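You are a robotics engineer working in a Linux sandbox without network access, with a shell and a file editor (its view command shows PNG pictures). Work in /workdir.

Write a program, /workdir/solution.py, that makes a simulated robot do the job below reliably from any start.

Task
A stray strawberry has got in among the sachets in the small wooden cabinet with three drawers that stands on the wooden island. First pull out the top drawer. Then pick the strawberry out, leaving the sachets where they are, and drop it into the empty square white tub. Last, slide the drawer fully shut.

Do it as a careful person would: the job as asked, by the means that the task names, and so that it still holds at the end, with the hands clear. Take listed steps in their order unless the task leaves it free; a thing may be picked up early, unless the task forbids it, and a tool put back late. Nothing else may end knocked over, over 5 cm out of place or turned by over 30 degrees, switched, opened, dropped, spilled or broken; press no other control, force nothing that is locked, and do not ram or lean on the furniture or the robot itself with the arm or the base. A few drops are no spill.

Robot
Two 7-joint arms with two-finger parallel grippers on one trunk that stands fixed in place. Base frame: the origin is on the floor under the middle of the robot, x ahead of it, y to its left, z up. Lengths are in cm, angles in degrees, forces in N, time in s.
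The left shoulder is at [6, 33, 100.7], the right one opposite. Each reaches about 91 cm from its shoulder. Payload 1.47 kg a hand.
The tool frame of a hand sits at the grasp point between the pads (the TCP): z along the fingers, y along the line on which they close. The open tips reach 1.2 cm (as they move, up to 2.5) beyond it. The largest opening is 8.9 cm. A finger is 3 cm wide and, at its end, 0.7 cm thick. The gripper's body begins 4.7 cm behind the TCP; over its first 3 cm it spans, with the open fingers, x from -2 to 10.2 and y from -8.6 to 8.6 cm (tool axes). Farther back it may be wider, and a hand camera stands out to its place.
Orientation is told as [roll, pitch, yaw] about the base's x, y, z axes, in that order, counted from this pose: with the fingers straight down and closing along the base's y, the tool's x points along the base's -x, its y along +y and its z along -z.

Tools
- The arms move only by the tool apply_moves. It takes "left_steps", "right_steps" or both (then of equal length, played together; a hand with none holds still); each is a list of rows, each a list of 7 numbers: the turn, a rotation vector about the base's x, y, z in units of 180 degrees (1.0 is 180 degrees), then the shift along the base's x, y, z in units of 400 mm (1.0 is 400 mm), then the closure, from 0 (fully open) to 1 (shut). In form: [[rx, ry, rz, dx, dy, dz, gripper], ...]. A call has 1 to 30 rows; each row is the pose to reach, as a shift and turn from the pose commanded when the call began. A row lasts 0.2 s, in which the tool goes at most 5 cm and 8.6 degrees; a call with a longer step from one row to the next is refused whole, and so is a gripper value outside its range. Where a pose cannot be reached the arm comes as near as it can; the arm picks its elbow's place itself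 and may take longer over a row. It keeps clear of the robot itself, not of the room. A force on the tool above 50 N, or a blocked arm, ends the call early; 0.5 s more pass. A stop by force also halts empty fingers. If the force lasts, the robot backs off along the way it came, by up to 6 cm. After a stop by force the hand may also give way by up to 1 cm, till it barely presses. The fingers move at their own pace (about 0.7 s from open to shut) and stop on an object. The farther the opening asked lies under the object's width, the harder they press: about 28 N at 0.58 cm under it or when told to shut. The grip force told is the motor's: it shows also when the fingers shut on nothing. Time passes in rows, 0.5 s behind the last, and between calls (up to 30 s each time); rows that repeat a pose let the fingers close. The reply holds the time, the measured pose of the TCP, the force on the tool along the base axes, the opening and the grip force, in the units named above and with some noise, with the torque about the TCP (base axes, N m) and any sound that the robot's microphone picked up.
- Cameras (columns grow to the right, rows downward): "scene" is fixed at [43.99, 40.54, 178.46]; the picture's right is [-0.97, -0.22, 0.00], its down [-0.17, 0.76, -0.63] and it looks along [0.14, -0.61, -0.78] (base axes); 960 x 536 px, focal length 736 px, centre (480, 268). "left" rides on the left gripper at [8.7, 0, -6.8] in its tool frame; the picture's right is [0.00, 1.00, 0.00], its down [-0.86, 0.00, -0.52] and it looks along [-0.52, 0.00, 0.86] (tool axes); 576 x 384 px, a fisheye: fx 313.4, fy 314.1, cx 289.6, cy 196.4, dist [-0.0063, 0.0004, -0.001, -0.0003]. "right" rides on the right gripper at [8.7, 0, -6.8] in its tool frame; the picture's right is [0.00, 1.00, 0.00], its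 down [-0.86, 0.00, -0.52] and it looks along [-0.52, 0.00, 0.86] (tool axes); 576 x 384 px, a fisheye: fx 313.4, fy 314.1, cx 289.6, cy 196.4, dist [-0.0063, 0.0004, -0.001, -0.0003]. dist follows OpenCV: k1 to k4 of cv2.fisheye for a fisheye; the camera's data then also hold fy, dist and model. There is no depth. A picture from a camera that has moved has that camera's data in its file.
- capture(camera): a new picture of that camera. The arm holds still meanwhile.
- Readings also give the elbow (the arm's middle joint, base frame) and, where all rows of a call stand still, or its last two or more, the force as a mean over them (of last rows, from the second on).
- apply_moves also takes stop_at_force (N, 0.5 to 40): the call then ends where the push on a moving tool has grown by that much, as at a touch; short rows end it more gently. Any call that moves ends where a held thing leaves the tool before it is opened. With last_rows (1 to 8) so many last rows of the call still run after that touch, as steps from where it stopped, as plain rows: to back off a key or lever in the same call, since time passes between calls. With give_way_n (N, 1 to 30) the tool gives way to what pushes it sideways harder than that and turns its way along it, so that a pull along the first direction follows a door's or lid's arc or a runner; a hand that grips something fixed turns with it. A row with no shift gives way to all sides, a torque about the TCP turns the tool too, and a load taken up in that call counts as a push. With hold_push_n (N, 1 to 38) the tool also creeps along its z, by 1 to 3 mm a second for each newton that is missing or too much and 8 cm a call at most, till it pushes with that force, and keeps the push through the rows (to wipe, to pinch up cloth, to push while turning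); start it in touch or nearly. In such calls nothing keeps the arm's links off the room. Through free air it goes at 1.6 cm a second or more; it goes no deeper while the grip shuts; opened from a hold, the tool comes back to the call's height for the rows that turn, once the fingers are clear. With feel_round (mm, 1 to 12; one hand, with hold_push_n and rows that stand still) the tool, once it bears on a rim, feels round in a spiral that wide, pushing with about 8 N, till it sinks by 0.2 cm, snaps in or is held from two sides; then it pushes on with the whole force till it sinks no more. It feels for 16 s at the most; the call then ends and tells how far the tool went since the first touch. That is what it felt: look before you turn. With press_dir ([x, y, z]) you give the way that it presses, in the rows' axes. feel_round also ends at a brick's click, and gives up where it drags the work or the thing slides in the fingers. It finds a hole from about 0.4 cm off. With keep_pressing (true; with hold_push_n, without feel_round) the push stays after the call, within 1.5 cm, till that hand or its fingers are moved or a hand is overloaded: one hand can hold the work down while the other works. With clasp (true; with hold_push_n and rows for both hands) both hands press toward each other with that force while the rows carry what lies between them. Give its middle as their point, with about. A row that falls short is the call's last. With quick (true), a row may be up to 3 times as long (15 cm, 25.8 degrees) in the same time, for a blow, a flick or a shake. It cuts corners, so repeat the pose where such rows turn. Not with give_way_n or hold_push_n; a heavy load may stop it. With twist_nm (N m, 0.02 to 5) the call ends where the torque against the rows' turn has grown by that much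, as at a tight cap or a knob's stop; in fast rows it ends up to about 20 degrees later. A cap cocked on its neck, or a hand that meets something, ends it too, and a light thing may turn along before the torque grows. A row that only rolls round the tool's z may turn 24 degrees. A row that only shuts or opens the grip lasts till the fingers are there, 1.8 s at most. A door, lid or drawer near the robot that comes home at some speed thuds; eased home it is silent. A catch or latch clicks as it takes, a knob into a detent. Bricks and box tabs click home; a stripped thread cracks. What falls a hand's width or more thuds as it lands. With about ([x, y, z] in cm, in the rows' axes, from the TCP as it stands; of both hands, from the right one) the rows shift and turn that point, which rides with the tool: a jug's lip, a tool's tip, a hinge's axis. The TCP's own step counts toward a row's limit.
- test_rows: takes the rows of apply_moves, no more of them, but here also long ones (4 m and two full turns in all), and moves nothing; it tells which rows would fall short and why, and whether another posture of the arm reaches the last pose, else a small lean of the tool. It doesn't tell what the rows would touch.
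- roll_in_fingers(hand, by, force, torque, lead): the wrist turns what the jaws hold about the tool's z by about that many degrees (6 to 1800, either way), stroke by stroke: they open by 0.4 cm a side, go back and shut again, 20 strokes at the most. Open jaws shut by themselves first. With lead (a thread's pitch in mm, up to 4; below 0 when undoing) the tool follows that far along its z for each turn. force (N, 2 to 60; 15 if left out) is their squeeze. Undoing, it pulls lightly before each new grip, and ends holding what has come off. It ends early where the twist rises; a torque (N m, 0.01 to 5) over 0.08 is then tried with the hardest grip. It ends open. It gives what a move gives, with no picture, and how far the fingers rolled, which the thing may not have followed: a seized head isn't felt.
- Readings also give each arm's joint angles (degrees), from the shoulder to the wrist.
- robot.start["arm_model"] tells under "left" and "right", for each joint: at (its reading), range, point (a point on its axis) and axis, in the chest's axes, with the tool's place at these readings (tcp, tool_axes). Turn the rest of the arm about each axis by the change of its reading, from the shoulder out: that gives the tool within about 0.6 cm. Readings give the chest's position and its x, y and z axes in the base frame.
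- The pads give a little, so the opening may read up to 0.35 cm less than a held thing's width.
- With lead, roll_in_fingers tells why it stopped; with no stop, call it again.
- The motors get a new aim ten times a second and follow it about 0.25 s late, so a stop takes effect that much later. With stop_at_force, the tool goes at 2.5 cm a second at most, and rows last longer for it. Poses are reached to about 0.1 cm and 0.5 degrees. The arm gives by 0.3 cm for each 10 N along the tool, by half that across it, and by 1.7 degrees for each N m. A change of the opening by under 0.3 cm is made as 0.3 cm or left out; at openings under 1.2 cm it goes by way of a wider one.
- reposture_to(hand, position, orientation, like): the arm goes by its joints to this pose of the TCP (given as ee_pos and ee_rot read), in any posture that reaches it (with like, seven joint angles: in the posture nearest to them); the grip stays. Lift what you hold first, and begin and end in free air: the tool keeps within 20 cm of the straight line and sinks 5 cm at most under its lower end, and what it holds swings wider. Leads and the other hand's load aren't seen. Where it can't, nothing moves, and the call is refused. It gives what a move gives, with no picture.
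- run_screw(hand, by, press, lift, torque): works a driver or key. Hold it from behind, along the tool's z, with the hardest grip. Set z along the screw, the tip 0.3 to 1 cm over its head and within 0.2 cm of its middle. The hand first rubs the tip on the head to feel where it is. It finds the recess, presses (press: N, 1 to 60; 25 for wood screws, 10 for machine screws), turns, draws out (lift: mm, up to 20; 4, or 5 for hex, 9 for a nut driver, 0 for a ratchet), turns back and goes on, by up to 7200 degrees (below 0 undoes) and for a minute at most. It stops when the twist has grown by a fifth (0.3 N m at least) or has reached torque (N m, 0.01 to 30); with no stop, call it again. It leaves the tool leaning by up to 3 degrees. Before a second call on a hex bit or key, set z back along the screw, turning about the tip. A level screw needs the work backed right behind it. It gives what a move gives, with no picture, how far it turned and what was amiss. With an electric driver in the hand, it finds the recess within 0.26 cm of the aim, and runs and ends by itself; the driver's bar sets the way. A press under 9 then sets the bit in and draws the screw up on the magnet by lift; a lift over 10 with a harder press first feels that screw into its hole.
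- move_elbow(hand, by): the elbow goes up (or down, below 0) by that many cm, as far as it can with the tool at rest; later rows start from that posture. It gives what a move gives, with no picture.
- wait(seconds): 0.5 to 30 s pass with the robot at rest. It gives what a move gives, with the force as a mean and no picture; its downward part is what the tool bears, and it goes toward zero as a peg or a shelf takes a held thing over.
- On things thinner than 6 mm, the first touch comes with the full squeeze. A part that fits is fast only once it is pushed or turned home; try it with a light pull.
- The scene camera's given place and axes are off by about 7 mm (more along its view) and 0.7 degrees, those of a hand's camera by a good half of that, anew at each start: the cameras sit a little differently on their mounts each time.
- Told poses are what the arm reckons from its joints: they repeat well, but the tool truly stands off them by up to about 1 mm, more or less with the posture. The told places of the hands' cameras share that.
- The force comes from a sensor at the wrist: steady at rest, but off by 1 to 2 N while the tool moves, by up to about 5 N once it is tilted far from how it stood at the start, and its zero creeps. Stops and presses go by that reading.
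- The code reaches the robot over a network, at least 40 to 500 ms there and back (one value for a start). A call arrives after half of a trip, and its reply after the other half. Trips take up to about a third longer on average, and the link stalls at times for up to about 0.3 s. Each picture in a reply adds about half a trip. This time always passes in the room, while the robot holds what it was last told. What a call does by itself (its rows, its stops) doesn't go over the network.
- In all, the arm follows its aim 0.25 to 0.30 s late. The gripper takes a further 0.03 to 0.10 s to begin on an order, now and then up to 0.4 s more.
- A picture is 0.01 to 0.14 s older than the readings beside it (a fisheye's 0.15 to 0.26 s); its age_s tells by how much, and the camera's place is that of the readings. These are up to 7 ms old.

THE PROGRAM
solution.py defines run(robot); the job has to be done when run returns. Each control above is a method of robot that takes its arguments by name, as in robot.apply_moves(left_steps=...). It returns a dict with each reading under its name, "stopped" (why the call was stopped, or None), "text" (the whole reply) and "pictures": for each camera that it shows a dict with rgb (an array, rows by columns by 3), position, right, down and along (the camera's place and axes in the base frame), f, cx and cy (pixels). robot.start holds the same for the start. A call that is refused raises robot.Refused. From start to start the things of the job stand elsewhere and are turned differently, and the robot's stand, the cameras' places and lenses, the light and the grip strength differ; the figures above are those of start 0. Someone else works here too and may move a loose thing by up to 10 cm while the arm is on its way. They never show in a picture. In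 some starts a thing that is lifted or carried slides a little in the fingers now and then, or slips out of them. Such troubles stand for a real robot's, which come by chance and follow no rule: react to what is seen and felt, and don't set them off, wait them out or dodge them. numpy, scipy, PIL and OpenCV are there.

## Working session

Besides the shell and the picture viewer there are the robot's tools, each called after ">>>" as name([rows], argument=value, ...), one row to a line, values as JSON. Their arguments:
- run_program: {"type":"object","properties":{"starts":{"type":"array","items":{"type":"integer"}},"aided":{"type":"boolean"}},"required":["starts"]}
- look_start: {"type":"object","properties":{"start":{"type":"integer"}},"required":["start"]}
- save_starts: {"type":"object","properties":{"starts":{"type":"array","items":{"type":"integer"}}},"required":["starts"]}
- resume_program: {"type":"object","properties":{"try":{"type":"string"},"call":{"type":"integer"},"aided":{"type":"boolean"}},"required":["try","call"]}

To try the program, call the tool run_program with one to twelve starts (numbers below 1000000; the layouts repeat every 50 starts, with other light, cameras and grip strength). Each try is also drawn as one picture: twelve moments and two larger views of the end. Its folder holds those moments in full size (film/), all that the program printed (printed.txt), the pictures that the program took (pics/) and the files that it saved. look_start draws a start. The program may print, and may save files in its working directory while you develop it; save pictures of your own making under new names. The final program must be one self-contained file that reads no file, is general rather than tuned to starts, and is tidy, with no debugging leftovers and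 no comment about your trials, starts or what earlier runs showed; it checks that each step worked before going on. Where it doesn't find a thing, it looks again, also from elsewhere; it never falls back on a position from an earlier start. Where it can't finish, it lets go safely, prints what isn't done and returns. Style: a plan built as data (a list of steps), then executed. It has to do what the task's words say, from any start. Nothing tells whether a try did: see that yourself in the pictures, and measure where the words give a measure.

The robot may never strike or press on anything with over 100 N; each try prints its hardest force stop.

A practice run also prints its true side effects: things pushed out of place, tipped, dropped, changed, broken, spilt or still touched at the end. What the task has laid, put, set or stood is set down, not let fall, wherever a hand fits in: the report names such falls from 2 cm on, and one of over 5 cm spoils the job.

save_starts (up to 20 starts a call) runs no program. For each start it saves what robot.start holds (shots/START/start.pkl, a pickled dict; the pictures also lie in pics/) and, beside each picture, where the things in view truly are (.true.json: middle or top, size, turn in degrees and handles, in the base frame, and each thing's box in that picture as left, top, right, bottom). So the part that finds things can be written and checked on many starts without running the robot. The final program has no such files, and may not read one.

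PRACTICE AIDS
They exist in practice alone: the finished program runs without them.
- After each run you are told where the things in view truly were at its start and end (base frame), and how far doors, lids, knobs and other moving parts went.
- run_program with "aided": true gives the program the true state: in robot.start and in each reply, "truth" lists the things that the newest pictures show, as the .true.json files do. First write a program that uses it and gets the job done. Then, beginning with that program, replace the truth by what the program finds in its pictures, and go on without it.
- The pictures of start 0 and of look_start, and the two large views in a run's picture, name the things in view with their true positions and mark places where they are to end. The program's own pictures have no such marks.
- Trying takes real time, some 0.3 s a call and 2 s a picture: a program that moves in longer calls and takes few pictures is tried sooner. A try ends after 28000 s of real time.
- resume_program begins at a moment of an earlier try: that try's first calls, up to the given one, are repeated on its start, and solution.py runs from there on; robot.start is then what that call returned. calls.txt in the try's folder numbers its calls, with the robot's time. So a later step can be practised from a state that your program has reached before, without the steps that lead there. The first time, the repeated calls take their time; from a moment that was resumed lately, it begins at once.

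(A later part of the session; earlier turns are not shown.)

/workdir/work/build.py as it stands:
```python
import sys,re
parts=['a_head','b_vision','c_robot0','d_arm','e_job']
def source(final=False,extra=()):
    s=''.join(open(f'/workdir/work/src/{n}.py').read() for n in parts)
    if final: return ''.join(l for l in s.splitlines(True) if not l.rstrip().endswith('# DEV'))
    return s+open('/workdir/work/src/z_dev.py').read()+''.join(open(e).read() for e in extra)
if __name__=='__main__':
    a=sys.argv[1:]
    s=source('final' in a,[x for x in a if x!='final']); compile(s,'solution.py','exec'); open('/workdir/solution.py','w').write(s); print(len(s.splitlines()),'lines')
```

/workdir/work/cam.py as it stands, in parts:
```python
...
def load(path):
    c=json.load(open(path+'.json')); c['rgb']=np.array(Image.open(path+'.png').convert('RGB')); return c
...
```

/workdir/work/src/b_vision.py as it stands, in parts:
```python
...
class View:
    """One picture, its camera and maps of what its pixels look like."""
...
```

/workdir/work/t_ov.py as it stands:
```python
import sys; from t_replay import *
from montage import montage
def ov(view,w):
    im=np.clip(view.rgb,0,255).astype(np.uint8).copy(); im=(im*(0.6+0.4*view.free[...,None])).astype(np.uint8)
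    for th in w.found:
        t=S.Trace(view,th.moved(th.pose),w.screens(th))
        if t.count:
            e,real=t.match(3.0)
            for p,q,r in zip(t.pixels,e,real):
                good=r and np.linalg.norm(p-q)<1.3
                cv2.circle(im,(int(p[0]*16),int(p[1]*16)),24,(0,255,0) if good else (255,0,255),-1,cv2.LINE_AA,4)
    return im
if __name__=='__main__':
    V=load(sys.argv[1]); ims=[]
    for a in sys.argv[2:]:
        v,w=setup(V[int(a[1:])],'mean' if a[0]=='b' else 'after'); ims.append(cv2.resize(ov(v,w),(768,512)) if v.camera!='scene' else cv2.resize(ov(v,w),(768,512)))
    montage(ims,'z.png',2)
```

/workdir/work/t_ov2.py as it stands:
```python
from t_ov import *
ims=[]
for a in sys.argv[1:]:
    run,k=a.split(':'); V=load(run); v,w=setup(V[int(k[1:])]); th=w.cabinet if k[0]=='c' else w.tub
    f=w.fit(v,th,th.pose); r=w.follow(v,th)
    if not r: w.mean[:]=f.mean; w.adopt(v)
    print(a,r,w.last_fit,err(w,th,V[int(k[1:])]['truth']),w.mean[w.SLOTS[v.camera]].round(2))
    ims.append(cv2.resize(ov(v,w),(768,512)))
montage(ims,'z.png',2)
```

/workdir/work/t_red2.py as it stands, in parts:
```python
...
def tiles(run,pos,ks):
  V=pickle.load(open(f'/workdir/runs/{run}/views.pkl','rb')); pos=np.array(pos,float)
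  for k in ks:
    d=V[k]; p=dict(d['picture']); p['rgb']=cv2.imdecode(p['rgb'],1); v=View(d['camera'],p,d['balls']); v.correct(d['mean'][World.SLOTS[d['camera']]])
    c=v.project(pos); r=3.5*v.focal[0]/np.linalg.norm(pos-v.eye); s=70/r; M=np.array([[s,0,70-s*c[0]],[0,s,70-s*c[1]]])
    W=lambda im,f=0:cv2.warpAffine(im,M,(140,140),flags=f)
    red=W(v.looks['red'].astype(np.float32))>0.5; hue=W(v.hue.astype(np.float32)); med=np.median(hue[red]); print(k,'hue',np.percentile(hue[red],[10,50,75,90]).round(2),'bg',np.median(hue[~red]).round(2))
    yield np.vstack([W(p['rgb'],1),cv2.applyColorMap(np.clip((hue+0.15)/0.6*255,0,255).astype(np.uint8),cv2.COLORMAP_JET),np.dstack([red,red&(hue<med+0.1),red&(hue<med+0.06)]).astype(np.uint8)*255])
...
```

>>> run_program(starts=[1,2,3,7,9,12,17,25], aided=true)

```text
start 1: the program ran to its end; ended at 265 s after 197 calls; force stops 0; side effects: berry on the floor; picture: runs/030_start1/film.png
truly, at the start (base frame, cm): sweetener drawer middle [81.8, -2.7, 113.2], slid to 0.0 (shut 0.0, open 12.0); strawberry middle [83.2, -2.6, 112.4], turned -84.0 degrees; plastic tub middle [61.0, -1.4, 93.0], turned -94.0 degrees
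truly, at the end (base frame, cm): sweetener drawer middle [68.4, -4.3, 113.2], slid to 12.0 (shut 0.0, open 12.0); plastic tub middle [61.0, -1.4, 93.0], turned -94.0 degrees; sweetener sachet middle [69.7, -8.7, 111.3], turned -79.0 degrees; sweetener sachet middle [68.8, 0.3, 111.3], turned -75.0 degrees
truly, parts that move: sweetener drawer slides from 0 (shut) to 120 (open) mm: 0 at the start, 0 to 120 on the way, 120 at the end; salt drawer slides from 0 (shut) to 120 (open) mm: 0 at the start, 0 to 0 on the way, 0 at the end; pepper drawer slides from 0 (shut) to 120 (open) mm: 0 at the start, 0 to 0 on the way, 0 at the end; call key slides from 0 (shut) to 3 (open) mm: -0 at the start, -0 to -0 on the way, -0 at the end; 9 key slides from 0 (shut) to 3 (open) mm: -0 at the start, -0 to -0 on the way, -0 at the end; 6 key slides from 0 (shut) to 3 (open) mm: -0 at the start, -0 to -0 on the way, -0 at the end; 0 key slides from 0 (shut) to 3 (open) mm: -0 at the start, -0 to -0 on the way, -0 at the end; 3 key slides from 0 (shut) to 3 (open) mm: -0 at the start, -0 to -0 on the way, -0 at the end
Trouble: the right hand stopped on its way: test drop at [ 51.  -7. 112.]
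Trouble: the strawberry is nowhere to be seen
Trouble: the strawberry is nowhere to be seen
Trouble: the strawberry is nowhere to be seen
Trouble: the strawberry is nowhere to be seen
Trouble: the strawberry is nowhere to be seen
Not done: pick the strawberry out; drop the strawberry into the tub; slide the drawer shut
cpu 18.0

start 2: the program ran to its end; ended at 423 s after 264 calls; force stops 0; side effects: none; picture: runs/030_start2/film.png
truly, at the start (base frame, cm): sweetener drawer middle [78.1, -8.7, 113.2], slid to 0.0 (shut 0.0, open 12.0); strawberry middle [79.5, -8.7, 112.4], turned -90.0 degrees; plastic tub middle [65.9, 0.2, 93.0], turned 97.0 degrees
truly, at the end (base frame, cm): sweetener drawer middle [66.2, -8.7, 113.2], slid to 11.91 (shut 0.0, open 12.0); strawberry middle [57.5, -3.6, 89.4], turned -121.0 degrees; plastic tub middle [65.9, 0.2, 93.0], turned 97.0 degrees; sweetener sachet middle [67.1, -13.2, 111.3], turned -85.0 degrees; sweetener sachet middle [67.1, -4.2, 111.3], turned -80.0 degrees; sweetener sachet middle [73.1, -13.2, 111.3], turned -79.0 degrees; sweetener sachet middle [73.1, -4.2, 111.3], turned -84.0 degrees
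truly, parts that move: sweetener drawer slides from 0 (shut) to 120 (open) mm: 0 at the start, 0 to 119.1 on the way, 119.1 at the end; salt drawer slides from 0 (shut) to 120 (open) mm: 0 at the start, 0 to 0 on the way, 0 at the end; pepper drawer slides from 0 (shut) to 120 (open) mm: 0 at the start, 0 to 0 on the way, 0 at the end; call key slides from 0 (shut) to 3 (open) mm: -0 at the start, -0 to -0 on the way, -0 at the end; 9 key slides from 0 (shut) to 3 (open) mm: -0 at the start, -0 to -0 on the way, -0 at the end; 6 key slides from 0 (shut) to 3 (open) mm: -0 at the start, -0 to -0 on the way, -0 at the end; 0 key slides from 0 (shut) to 3 (open) mm: -0 at the start, -0 to -0 on the way, -0 at the end; 3 key slides from 0 (shut) to 3 (open) mm: -0 at the start, -0 to -0 on the way, -0 at the end
Trouble: the right hand stopped on its way: test drop at [ 48.  -1. 111.]
Trouble: the strawberry does not stay in one place
Trouble: the strawberry does not stay in one place
Trouble: the strawberry does not stay in one place
Trouble: the strawberry does not stay in one place
Trouble: the strawberry does not stay in one place
Not done: pick the strawberry out; drop the strawberry into the tub; slide the drawer shut
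cpu 43.3

start 3: the program ran to its end; ended at 134 s after 70 calls; force stops 0; side effects: none; picture: runs/030_start3/film.png
truly, at the start (base frame, cm): sweetener drawer middle [81.8, 0.6, 113.2], slid to 0.0 (shut 0.0, open 12.0); strawberry middle [83.2, 0.6, 112.4], turned -87.0 degrees; plastic tub middle [56.7, 12.9, 93.0], turned -7.0 degrees
truly, at the end (base frame, cm): sweetener drawer middle [81.3, 0.4, 113.2], slid to 0.0 (shut 0.0, open 12.0); strawberry middle [55.2, 16.0, 89.8], turned -84.0 degrees; plastic tub middle [56.6, 12.8, 93.0], turned -8.0 degrees
truly, parts that move: sweetener drawer slides from 0 (shut) to 120 (open) mm: 0 at the start, 0 to 120 on the way, 0 at the end; salt drawer slides from 0 (shut) to 120 (open) mm: 0 at the start, 0 to 0 on the way, 0 at the end; pepper drawer slides from 0 (shut) to 120 (open) mm: 0 at the start, 0 to 0 on the way, 0 at the end; call key slides from 0 (shut) to 3 (open) mm: -0 at the start, -0 to -0 on the way, -0 at the end; 9 key slides from 0 (shut) to 3 (open) mm: -0 at the start, -0 to -0 on the way, -0 at the end; 6 key slides from 0 (shut) to 3 (open) mm: -0 at the start, -0 to -0 on the way, -0 at the end; 0 key slides from 0 (shut) to 3 (open) mm: -0 at the start, -0 to -0 on the way, -0 at the end; 3 key slides from 0 (shut) to 3 (open) mm: -0 at the start, -0 to -0 on the way, -0 at the end
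Trouble: the left hand stopped on its way: test drop at [ 55.   7. 118.]
The job is done.
cpu 9.4

start 7: the program ran to its end; ended at 137 s after 75 calls; force stops 0; side effects: none; picture: runs/030_start7/film.png
truly, at the start (base frame, cm): sweetener drawer middle [76.1, -17.1, 113.2], slid to 0.0 (shut 0.0, open 12.0); strawberry middle [77.5, -17.3, 112.4], turned -95.0 degrees; plastic tub middle [55.1, 1.5, 93.0], turned 128.0 degrees
truly, at the end (base frame, cm): sweetener drawer middle [76.1, -17.1, 113.2], slid to 0.0 (shut 0.0, open 12.0); strawberry middle [54.1, 0.9, 89.8], turned 172.0 degrees; plastic tub middle [55.1, 1.5, 93.0], turned 128.0 degrees; sweetener sachet middle [76.6, -21.7, 111.3], turned -91.0 degrees
truly, parts that move: sweetener drawer slides from 0 (shut) to 120 (open) mm: 0 at the start, 0 to 119.9 on the way, 0 at the end; salt drawer slides from 0 (shut) to 120 (open) mm: 0 at the start, 0 to 0 on the way, 0 at the end; pepper drawer slides from 0 (shut) to 120 (open) mm: 0 at the start, 0 to 0 on the way, 0 at the end; call key slides from 0 (shut) to 3 (open) mm: -0 at the start, -0 to -0 on the way, -0 at the end; 9 key slides from 0 (shut) to 3 (open) mm: -0 at the start, -0 to -0 on the way, -0 at the end; 6 key slides from 0 (shut) to 3 (open) mm: -0 at the start, -0 to -0 on the way, -0 at the end; 0 key slides from 0 (shut) to 3 (open) mm: -0 at the start, -0 to -0 on the way, -0 at the end; 3 key slides from 0 (shut) to 3 (open) mm: -0 at the start, -0 to -0 on the way, -0 at the end
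Trouble: the right hand stopped on its way: test drop at [ 53.  -6. 116.]
The job is done.
cpu 10.3

start 9: the program ran to its end; ended at 248 s after 188 calls; force stops 0; side effects: berry on the floor; picture: runs/030_start9/film.png
truly, at the start (base frame, cm): sweetener drawer middle [74.7, 2.9, 113.2], slid to 0.0 (shut 0.0, open 12.0); strawberry middle [76.1, 3.0, 112.4], turned -87.0 degrees; plastic tub middle [60.5, 7.7, 93.0], turned -89.0 degrees
truly, at the end (base frame, cm): sweetener drawer middle [62.7, 2.3, 113.2], slid to 12.0 (shut 0.0, open 12.0); strawberry middle [49.1, -8.7, 1.3], turned 169.0 degrees; plastic tub middle [60.5, 7.7, 93.0], turned -89.0 degrees; sweetener sachet middle [63.4, 6.9, 111.3], turned -78.0 degrees; sweetener sachet middle [63.8, -2.1, 111.3], turned -83.0 degrees; sweetener sachet middle [69.3, 7.1, 111.3], turned -81.0 degrees; sweetener sachet middle [69.8, -1.8, 111.3], turned -76.0 degrees
truly, parts that move: sweetener drawer slides from 0 (shut) to 120 (open) mm: 0 at the start, 0 to 120 on the way, 120 at the end; salt drawer slides from 0 (shut) to 120 (open) mm: 0 at the start, 0 to 0 on the way, 0 at the end; pepper drawer slides from 0 (shut) to 120 (open) mm: 0 at the start, 0 to 0 on the way, 0 at the end; call key slides from 0 (shut) to 3 (open) mm: -0 at the start, -0 to -0 on the way, -0 at the end; 9 key slides from 0 (shut) to 3 (open) mm: -0 at the start, -0 to -0 on the way, -0 at the end; 6 key slides from 0 (shut) to 3 (open) mm: -0 at the start, -0 to -0 on the way, -0 at the end; 0 key slides from 0 (shut) to 3 (open) mm: -0 at the start, -0 to -0 on the way, -0 at the end; 3 key slides from 0 (shut) to 3 (open) mm: -0 at the start, -0 to -0 on the way, -0 at the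 end
Trouble: the left hand stopped on its way: test drop at [ 52.   7. 120.]
Trouble: the strawberry is nowhere to be seen
Trouble: the strawberry is nowhere to be seen
Trouble: the strawberry is nowhere to be seen
Trouble: the strawberry is nowhere to be seen
Trouble: the strawberry is nowhere to be seen
Not done: pick the strawberry out; drop the strawberry into the tub; slide the drawer shut
cpu 17.0

start 12: the program ran to its end; ended at 157 s after 67 calls; force stops 0; side effects: none; picture: runs/030_start12/film.png
truly, at the start (base frame, cm): sweetener drawer middle [82.3, -10.8, 113.2], slid to 0.0 (shut 0.0, open 12.0); strawberry middle [83.7, -10.8, 112.4], turned -86.0 degrees; plastic tub middle [61.5, 27.5, 93.0], turned 115.0 degrees
truly, at the end (base frame, cm): sweetener drawer middle [82.3, -10.8, 113.2], slid to 0.0 (shut 0.0, open 12.0); strawberry middle [62.6, 29.1, 89.7], turned -44.0 degrees; plastic tub middle [61.5, 27.5, 93.0], turned 115.0 degrees
truly, parts that move: sweetener drawer slides from 0 (shut) to 120 (open) mm: 0 at the start, 0 to 120 on the way, 0 at the end; salt drawer slides from 0 (shut) to 120 (open) mm: 0 at the start, 0 to 0 on the way, 0 at the end; pepper drawer slides from 0 (shut) to 120 (open) mm: 0 at the start, 0 to 0 on the way, 0 at the end; call key slides from 0 (shut) to 3 (open) mm: -0 at the start, -0 to -0 on the way, -0 at the end; 9 key slides from 0 (shut) to 3 (open) mm: -0 at the start, -0 to -0 on the way, -0 at the end; 6 key slides from 0 (shut) to 3 (open) mm: -0 at the start, -0 to -0 on the way, -0 at the end; 0 key slides from 0 (shut) to 3 (open) mm: -0 at the start, -0 to -0 on the way, -0 at the end; 3 key slides from 0 (shut) to 3 (open) mm: -0 at the start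, -0 to -0 on the way, -0 at the end
Trouble: the right hand stopped on its way: test drop at [ 72. -12. 122.]
The job is done.
cpu 9.8

start 17: the program ran to its end; ended at 262 s after 188 calls; force stops 0; side effects: none; picture: runs/030_start17/film.png
truly, at the start (base frame, cm): sweetener drawer middle [77.5, -7.7, 113.2], slid to 0.0 (shut 0.0, open 12.0); strawberry middle [78.9, -7.8, 112.4], turned -95.0 degrees; plastic tub middle [57.7, 5.3, 93.0], turned -12.0 degrees
truly, at the end (base frame, cm): sweetener drawer middle [65.7, -6.7, 113.2], slid to 11.93 (shut 0.0, open 12.0); plastic tub middle [57.7, 5.3, 93.0], turned -12.0 degrees; sweetener sachet middle [66.2, -11.3, 111.3], turned -90.0 degrees; sweetener sachet middle [66.9, -2.3, 111.3], turned -85.0 degrees; sweetener sachet middle [72.2, -11.8, 111.3], turned -84.0 degrees
truly, parts that move: sweetener drawer slides from 0 (shut) to 120 (open) mm: 0 at the start, 0 to 119.3 on the way, 119.3 at the end; salt drawer slides from 0 (shut) to 120 (open) mm: 0 at the start, 0 to 0 on the way, 0 at the end; pepper drawer slides from 0 (shut) to 120 (open) mm: 0 at the start, 0 to 0 on the way, 0 at the end; call key slides from 0 (shut) to 3 (open) mm: -0 at the start, -0 to -0 on the way, -0 at the end; 9 key slides from 0 (shut) to 3 (open) mm: -0 at the start, -0 to -0 on the way, -0 at the end; 6 key slides from 0 (shut) to 3 (open) mm: -0 at the start, -0 to -0 on the way, -0 at the end; 0 key slides from 0 (shut) to 3 (open) mm: -0 at the start, -0 to -0 on the way, -0 at the end; 3 key slides from 0 (shut) to 3 (open) mm: -0 at the start, -0 to -0 on the way, -0 at the end
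Trouble: the right hand stopped on its way: test drop at [ 54.  -0. 118.]
Trouble: the strawberry is nowhere to be seen
Trouble: the strawberry is nowhere to be seen
Trouble: the strawberry is nowhere to be seen
Trouble: the strawberry is nowhere to be seen
Trouble: the strawberry is nowhere to be seen
Not done: pick the strawberry out; drop the strawberry into the tub; slide the drawer shut
cpu 17.9

start 25: the program ran to its end; ended at 312 s after 284 calls; force stops 0; side effects: none; picture: runs/030_start25/film.png
truly, at the start (base frame, cm): sweetener drawer middle [80.5, -1.5, 113.2], slid to 0.0 (shut 0.0, open 12.0); strawberry middle [81.9, -1.4, 112.4], turned -86.0 degrees; plastic tub middle [61.6, -3.6, 93.0], turned -25.0 degrees
truly, at the end (base frame, cm): sweetener drawer middle [67.1, -2.6, 113.2], slid to 11.77 (shut 0.0, open 12.0); strawberry middle [61.3, -5.2, 115.9], turned -89.0 degrees; plastic tub middle [61.6, -3.6, 93.0], turned -25.0 degrees; sweetener sachet middle [68.3, -7.0, 111.3], turned -81.0 degrees; sweetener sachet middle [67.7, 2.0, 111.3], turned -77.0 degrees
truly, parts that move: sweetener drawer slides from 0 (shut) to 120 (open) mm: 0 at the start, 0 to 120 on the way, 117.7 at the end; salt drawer slides from 0 (shut) to 120 (open) mm: 0 at the start, 0 to 0 on the way, 0 at the end; pepper drawer slides from 0 (shut) to 120 (open) mm: 0 at the start, 0 to 0 on the way, 0 at the end; call key slides from 0 (shut) to 3 (open) mm: -0 at the start, -0 to -0 on the way, -0 at the end; 9 key slides from 0 (shut) to 3 (open) mm: -0 at the start, -0 to -0 on the way, -0 at the end; 6 key slides from 0 (shut) to 3 (open) mm: -0 at the start, -0 to -0 on the way, -0 at the end; 0 key slides from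 0 (shut) to 3 (open) mm: -0 at the start, -0 to -0 on the way, -0 at the end; 3 key slides from 0 (shut) to 3 (open) mm: -0 at the start, -0 to -0 on the way, -0 at the end
Trouble: the right hand stopped on its way: test drop at [ 59.  -5. 122.]
Trouble: the tub does not stay in one place
Trouble: the strawberry is nowhere to be seen
Trouble: it found no way there; nothing moved
Trouble: it found no way there; nothing moved
Trouble: the strawberry is nowhere to be seen
Trouble: the strawberry is nowhere to be seen
Not done: pick the strawberry out; drop the strawberry into the tub; slide the drawer shut
cpu 16.8
```

```bash
cd /workdir/runs; f(){ awk '/test drop/{p=1} p' $1/log.txt | sed -E 's/ -> \[.*F \[/ F[/; s/ +/ /g' | grep -v -E "score (-|0\.[01])" | head -$2 | cut -c1-150; }; f 030_start2 22; echo; f 030_start25 9; cd ../work; python3 summ.py 030 | grep -o -E "BERRY [^N]*N" | tr '\n' ' '
```

```text
[70] move right [ 45.1 0.3 107.2 39.7 0.2 -179.7] F[-0.1 -0.1 -0.4] grip 4.64 0.0 test drop at [ 48. -1. 111.] ['heard: thud']
Trouble: the right hand stopped on its way: test drop at [ 48. -1. 111.]
[70] grip 4.6 -> 4.64 0.1 F [-0.1 -0.1 -0.4] [ 48.41 -1.44 111.39 39.8 0.43 -179.63]
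[70] see #10 scene cabinet True [0.95, 5.1] [75.04 -8.57 0.27 0.01 11.78] handle err [0.11 0.15 0.01] travel true 11.91 berry [57.5, -3.6, 89.4]
Step: pick the strawberry out
[70] see #11 scene cabinet [0.95, 5.1] [75.04 -8.57 0.26 0.01 11.78] handle err [0.11 0.16 0.01] travel true 11.91 berry [57.5, -3.6, 89.4]
[70] spot island [57.27 -3.5 89.36] moved [-0. -0.] yaw 60 size 1.07 score 0.81
[70] arms [-4.9, -7.1]
[70] grip 4.6 -> 4.64 0.0 F [-0.1 -0.1 -0.5] [ 48.41 -1.43 111.4 39.8 0.43 -179.63]
[70] approach [ 56.9 -3.9 91.2 12.4 12.4 -135.1] spare 19.1 clear 0.46
[77] move right [ 53.3 -7.4 94.2 12.4 12.4 -135.1] F[ 0. -0.1 -0.1] grip 4.64 0.1 None []
[77] spot island [57.36 -3.57 89.36] moved [-0.04 -0.04] yaw 60 size 1.07 score 0.83
[82] move right [ 57. -4. 91.2 12.4 12.4 -135.1] F[ 0.1 -0.2 0. ] grip 4.64 0.1 None []
[85] move right [ 53.3 -7.4 94.2 12.4 12.4 -135.1] F[ 0. -0.1 0. ] grip 4.64 0.0 None []
[87] move right [ 48.9 -8.3 101. 39. 22.5 -150.1] F[ 0. -0.3 -0.3] grip 4.64 0.0 None []
[87] see #14 right cabinet [0.76, 1.6, 0.76, 1.6] [75.11 -8.55 0.28 -0. 11.8 ] handle err [ 0.16 0.17 -0. ] travel true 11.91 berry [57.5, -3.6, 89.4]
[87] spot island [57.39 -3.48 89.36] moved [0. 0.] yaw 60 size 1.07 score 0.84
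[87] arms [-4.9, -7.0]
[87] grip 4.6 -> 4.64 0.1 F [ 0.1 -0.5 -0.3] [ 48.85 -8.31 100.96 39.41 22.74 -150.22]
[87] approach [ 56.9 -3.9 91.2 14.2 14.1 -135.1] spare 19.9 clear 0.33
[92] move right [ 46.7 -6.2 99.6 39.4 22.7 -150.2] F[ 0.2 -0.6 -0.2] grip 4.64 0.1 None []
[94] move right [ 54.7 -6.1 99.6 14.2 14.1 -135.1] F[ 0.1 -0.2 0. ] grip 4.64 0.0 None []

[100] move right [ 50.6 -9.5 108.9 39.6 3. -175.8] F[-2.6 2. 2.9] grip 4.66 1.9 test drop at [ 59. -5. 122.] []
Trouble: the right hand stopped on its way: test drop at [ 59. -5. 122.]
[100] see #13 scene cabinet True [0.92, 4.4] [75.87 -1.82 4.23 0.02 11.85] handle err [0.21 0.08 0.02] travel true 12.0 berry [62.3, -3.6, 120.3]
Step: drop the strawberry into the tub
[100] see #14 scene tub None [0.92, 4.4] [ 61.67 -3.59 -24.89 0.02 0. ] err [0.07 0.01]
[100] approach [ 60.1 -4.5 100.6 69. 36.4 -152.1] spare 29.3 clear 1.39
[100] approach [ 60.1 -4.5 100.6 69. 36.4 -152.1] spare 29.3 clear 1.39
[105] move right [ 50.6 -9.5 108.9 54.5 19.9 -163.9] F[-0.1 0.3 -0.2] grip 2.77 0.0 None []
[107] move right [ 57.5 -5.8 107.2 69. 36.4 -152.1] F[-0.4 0.3 -1. ] grip 2.77 0.1 None []
BERRY 2.82>3.04 8.2N BERRY 2.82>3.08 6.7N BERRY 2.82>3.09 6.1N BERRY 2.82>3.07 7.8N BERRY 3.05>3.04 0.1N BERRY 2.35>2.55 4.6N BERRY 2.82>3.08 8.0N BERRY 2.82>3.05 6.7N BERRY 2.82>3.0 6.9N BERRY 2.82>3.04 6.9N BERRY 2.82>2.96 5.5N 
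```

```bash
cd /workdir/runs; python3 - <<'P'
from PIL import Image
import glob
ims=[]
for d,k in (('030_start17',-1),('030_start17',5),('030_start2',-1),('030_start9',-1),('030_start1',-1),('030_start25',-1)):
    f=sorted(glob.glob(d+'/film/*'))[:12]; ims.append(Image.open(f[k]).resize((480,268)))
im=Image.new('RGB',(1440,536))
for i,x in enumerate(ims): im.paste(x,(480*(i%3),268*(i//3)))
im.save('/workdir/work/z.png')
P
```

```text
(no output)
```

View /workdir/work/z.png

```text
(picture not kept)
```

```bash
cd /workdir/work; cat > t_show.py <<'P'
import sys,pickle
from build import source
exec(source()); print=_print
ims=[]
for a in sys.argv[1:]:
    run,ks=a.split(':'); V=pickle.load(open(f'/workdir/runs/{run}/views.pkl','rb'))
    for k in ks.split(','):
        d=V[int(k.rstrip('m'))]; p=dict(d['picture']); p['rgb']=im=cv2.imdecode(p['rgb'],1)
        if k.endswith('m'):
            v=View(d['camera'],p,d['balls']); im=np.dstack([(v.looks['red']*255).astype(np.uint8)]*3)
        im=cv2.resize(im,(360,240),interpolation=cv2.INTER_AREA); cv2.putText(im,k,(4,16),0,0.5,(0,255,0)); ims.append(im)
while len(ims)%4: ims.append(0*ims[0])
cv2.imwrite('z.png',np.vstack([np.hstack(ims[i:i+4]) for i in range(0,len(ims),4)])[...,::-1])
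P
python3 t_show.py 030_start2:12,12m,13,13m 030_start17:12,13,14,15,16,17,18,19; grep -o "berry \[.*" ../runs/030_start17/log.txt | uniq | tail -3; grep -B1 -A1 "test drop at" ../runs/030_start17/log.txt | head -3 | cut -c1-220
```

```text
berry [78.9, -7.8, 112.4]
berry [67.0, -6.9, 112.4]
berry [10.1, 17.5, 5.9]
[71] move right [  57.1   -6.2  129.    39.7   -3.1 -184.4] -> [ 0.05  0.03 -0.05 -0.1   0.01  0.  ] [-70. -16.  90.  76.  -2.  68.  30.] F [1.7 1.2 1.1] grip 3.04 7.5 None []
[73] move right [  53.3    2.1  113.5   33.9    8.9 -163.9] -> [ 1.06 -2.47  4.7   2.02 -3.51 -6.06] [-46. -14.  77.  98.  -2.  52.  25.] F [0.8 1.4 0.9] grip 4.58 0.0 test drop at [ 54.  -0. 118.] ['heard: thud, thud, t
Trouble: the right hand stopped on its way: test drop at [ 54.  -0. 118.]
```

View /workdir/work/z.png

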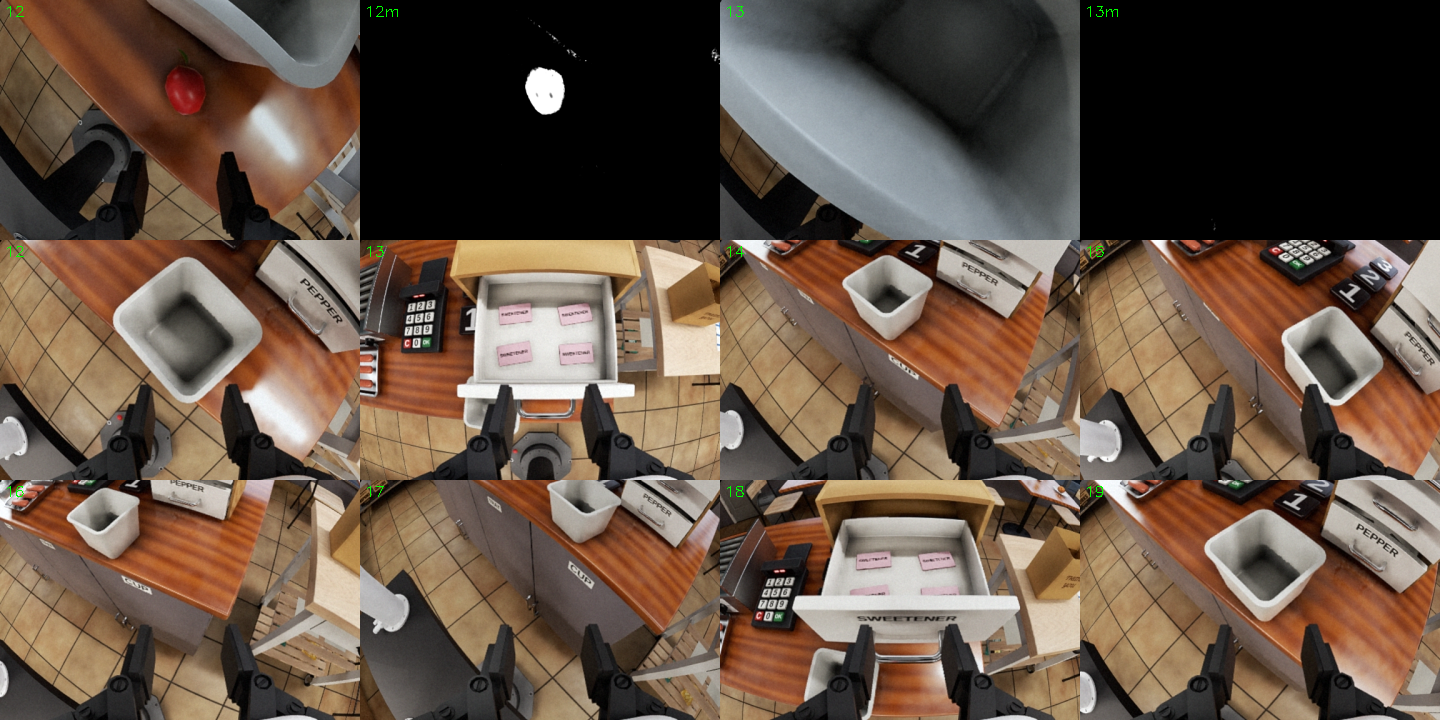

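```bash
cd /workdir/runs; awk '/test drop/{p=1} p' 030_start25/log.txt | sed -E 's/ -> \[.*F \[/ F[/; s/ +/ /g' | grep -v -E "score (-|0\.[01])" | sed -n '10,24p' | cut -c1-140; for s in 3 7 12; do grep -E "see #.* (left|right) tub" 030_start$s/log.txt | sed -E 's/ +/ /g' | cut -c1-120 | head -3; done; cd ../work; python3 t_ov2.py 030_start25:t15 030_start25:t16 2>&1 | tail -2 | cut -c1-200
```

```text
[107] see #15 right tub None [0.92, 4.4] [ 61.67 -3.59 -24.89 0.02 0. ] err [0.07 0.01]
[110] move right [ 47.1 -11.3 107.3 61.9 32.7 -152.1] F[0.1 0.4 0. ] grip 2.77 0.2 None []
[110] see #16 right tub True [0.83, 2.1, 0.83, 2.1] [ 61.63 -3.52 -25.06 0.07 0. ] err [0.03 0.08]
[110] approach [ 60.1 -4.4 100.6 68.9 36.5 -152.1] spare 29.3 clear 1.39
[110] approach [ 60.1 -4.4 100.6 68.9 36.5 -152.1] spare 29.3 clear 1.39
[114] move right [ 57.5 -5.8 107.3 68.9 36.5 -152.1] F[-0.2 -0.1 -0.3] grip 2.77 0.1 None []
[114] see #17 right tub None [0.83, 2.1, 0.83, 2.1] [ 61.63 -3.52 -25.06 0.07 0. ] err [0.03 0.08]
[117] move right [ 47. -11.3 107.3 61.8 32.8 -152.1] F[ 0. 0.3 -0.3] grip 2.77 0.0 None []
[117] see #18 right tub True [0.83, 2.1, 0.83, 2.1] [ 61.62 -3.53 -25.05 0.09 0. ] err [0.02 0.07]
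[117] approach [ 60.1 -4.4 100.7 68.9 36.5 -152.1] spare 29.3 clear 1.39
[117] approach [ 60.1 -4.4 100.7 68.9 36.5 -152.1] spare 29.3 clear 1.39
[120] move right [ 57.5 -5.8 107.3 68.9 36.5 -152.1] F[-0.1 0.1 -0.3] grip 2.77 0.1 None []
[120] see #19 right tub None [0.83, 2.1, 0.83, 2.1] [ 61.62 -3.53 -25.05 0.09 0. ] err [0.02 0.07]
[123] move right [ 47. -11.3 107.4 61.8 32.8 -152.1] F[ 0. 0.4 -0.4] grip 2.77 0.0 None []
[123] see #20 right tub True [0.83, 2.1, 0.83, 2.1] [ 61.6 -3.53 -25.04 0.1 0. ] err [0. 0.07]
[98] see #15 right tub True [1.0, 2.5] [ 55.15 1.59 -52.5 0.15 0. ] err [0.05 0.09]
[103] see #16 right tub True [1.0, 2.3] [ 55.16 1.58 -52.43 0.18 0. ] err [0.06 0.08]
[107] see #15 right tub True [1.0, 2.4] [ 61.49 27.6 -65.48 0.05 0. ] err [-0.01 0.1 ]
[113] see #16 right tub True [1.0, 2.3] [ 61.51 27.59 -65.43 0.08 0. ] err [0.01 0.09]
                        ^^^^^^
AttributeError: 'NoneType' object has no attribute 'mean'
```

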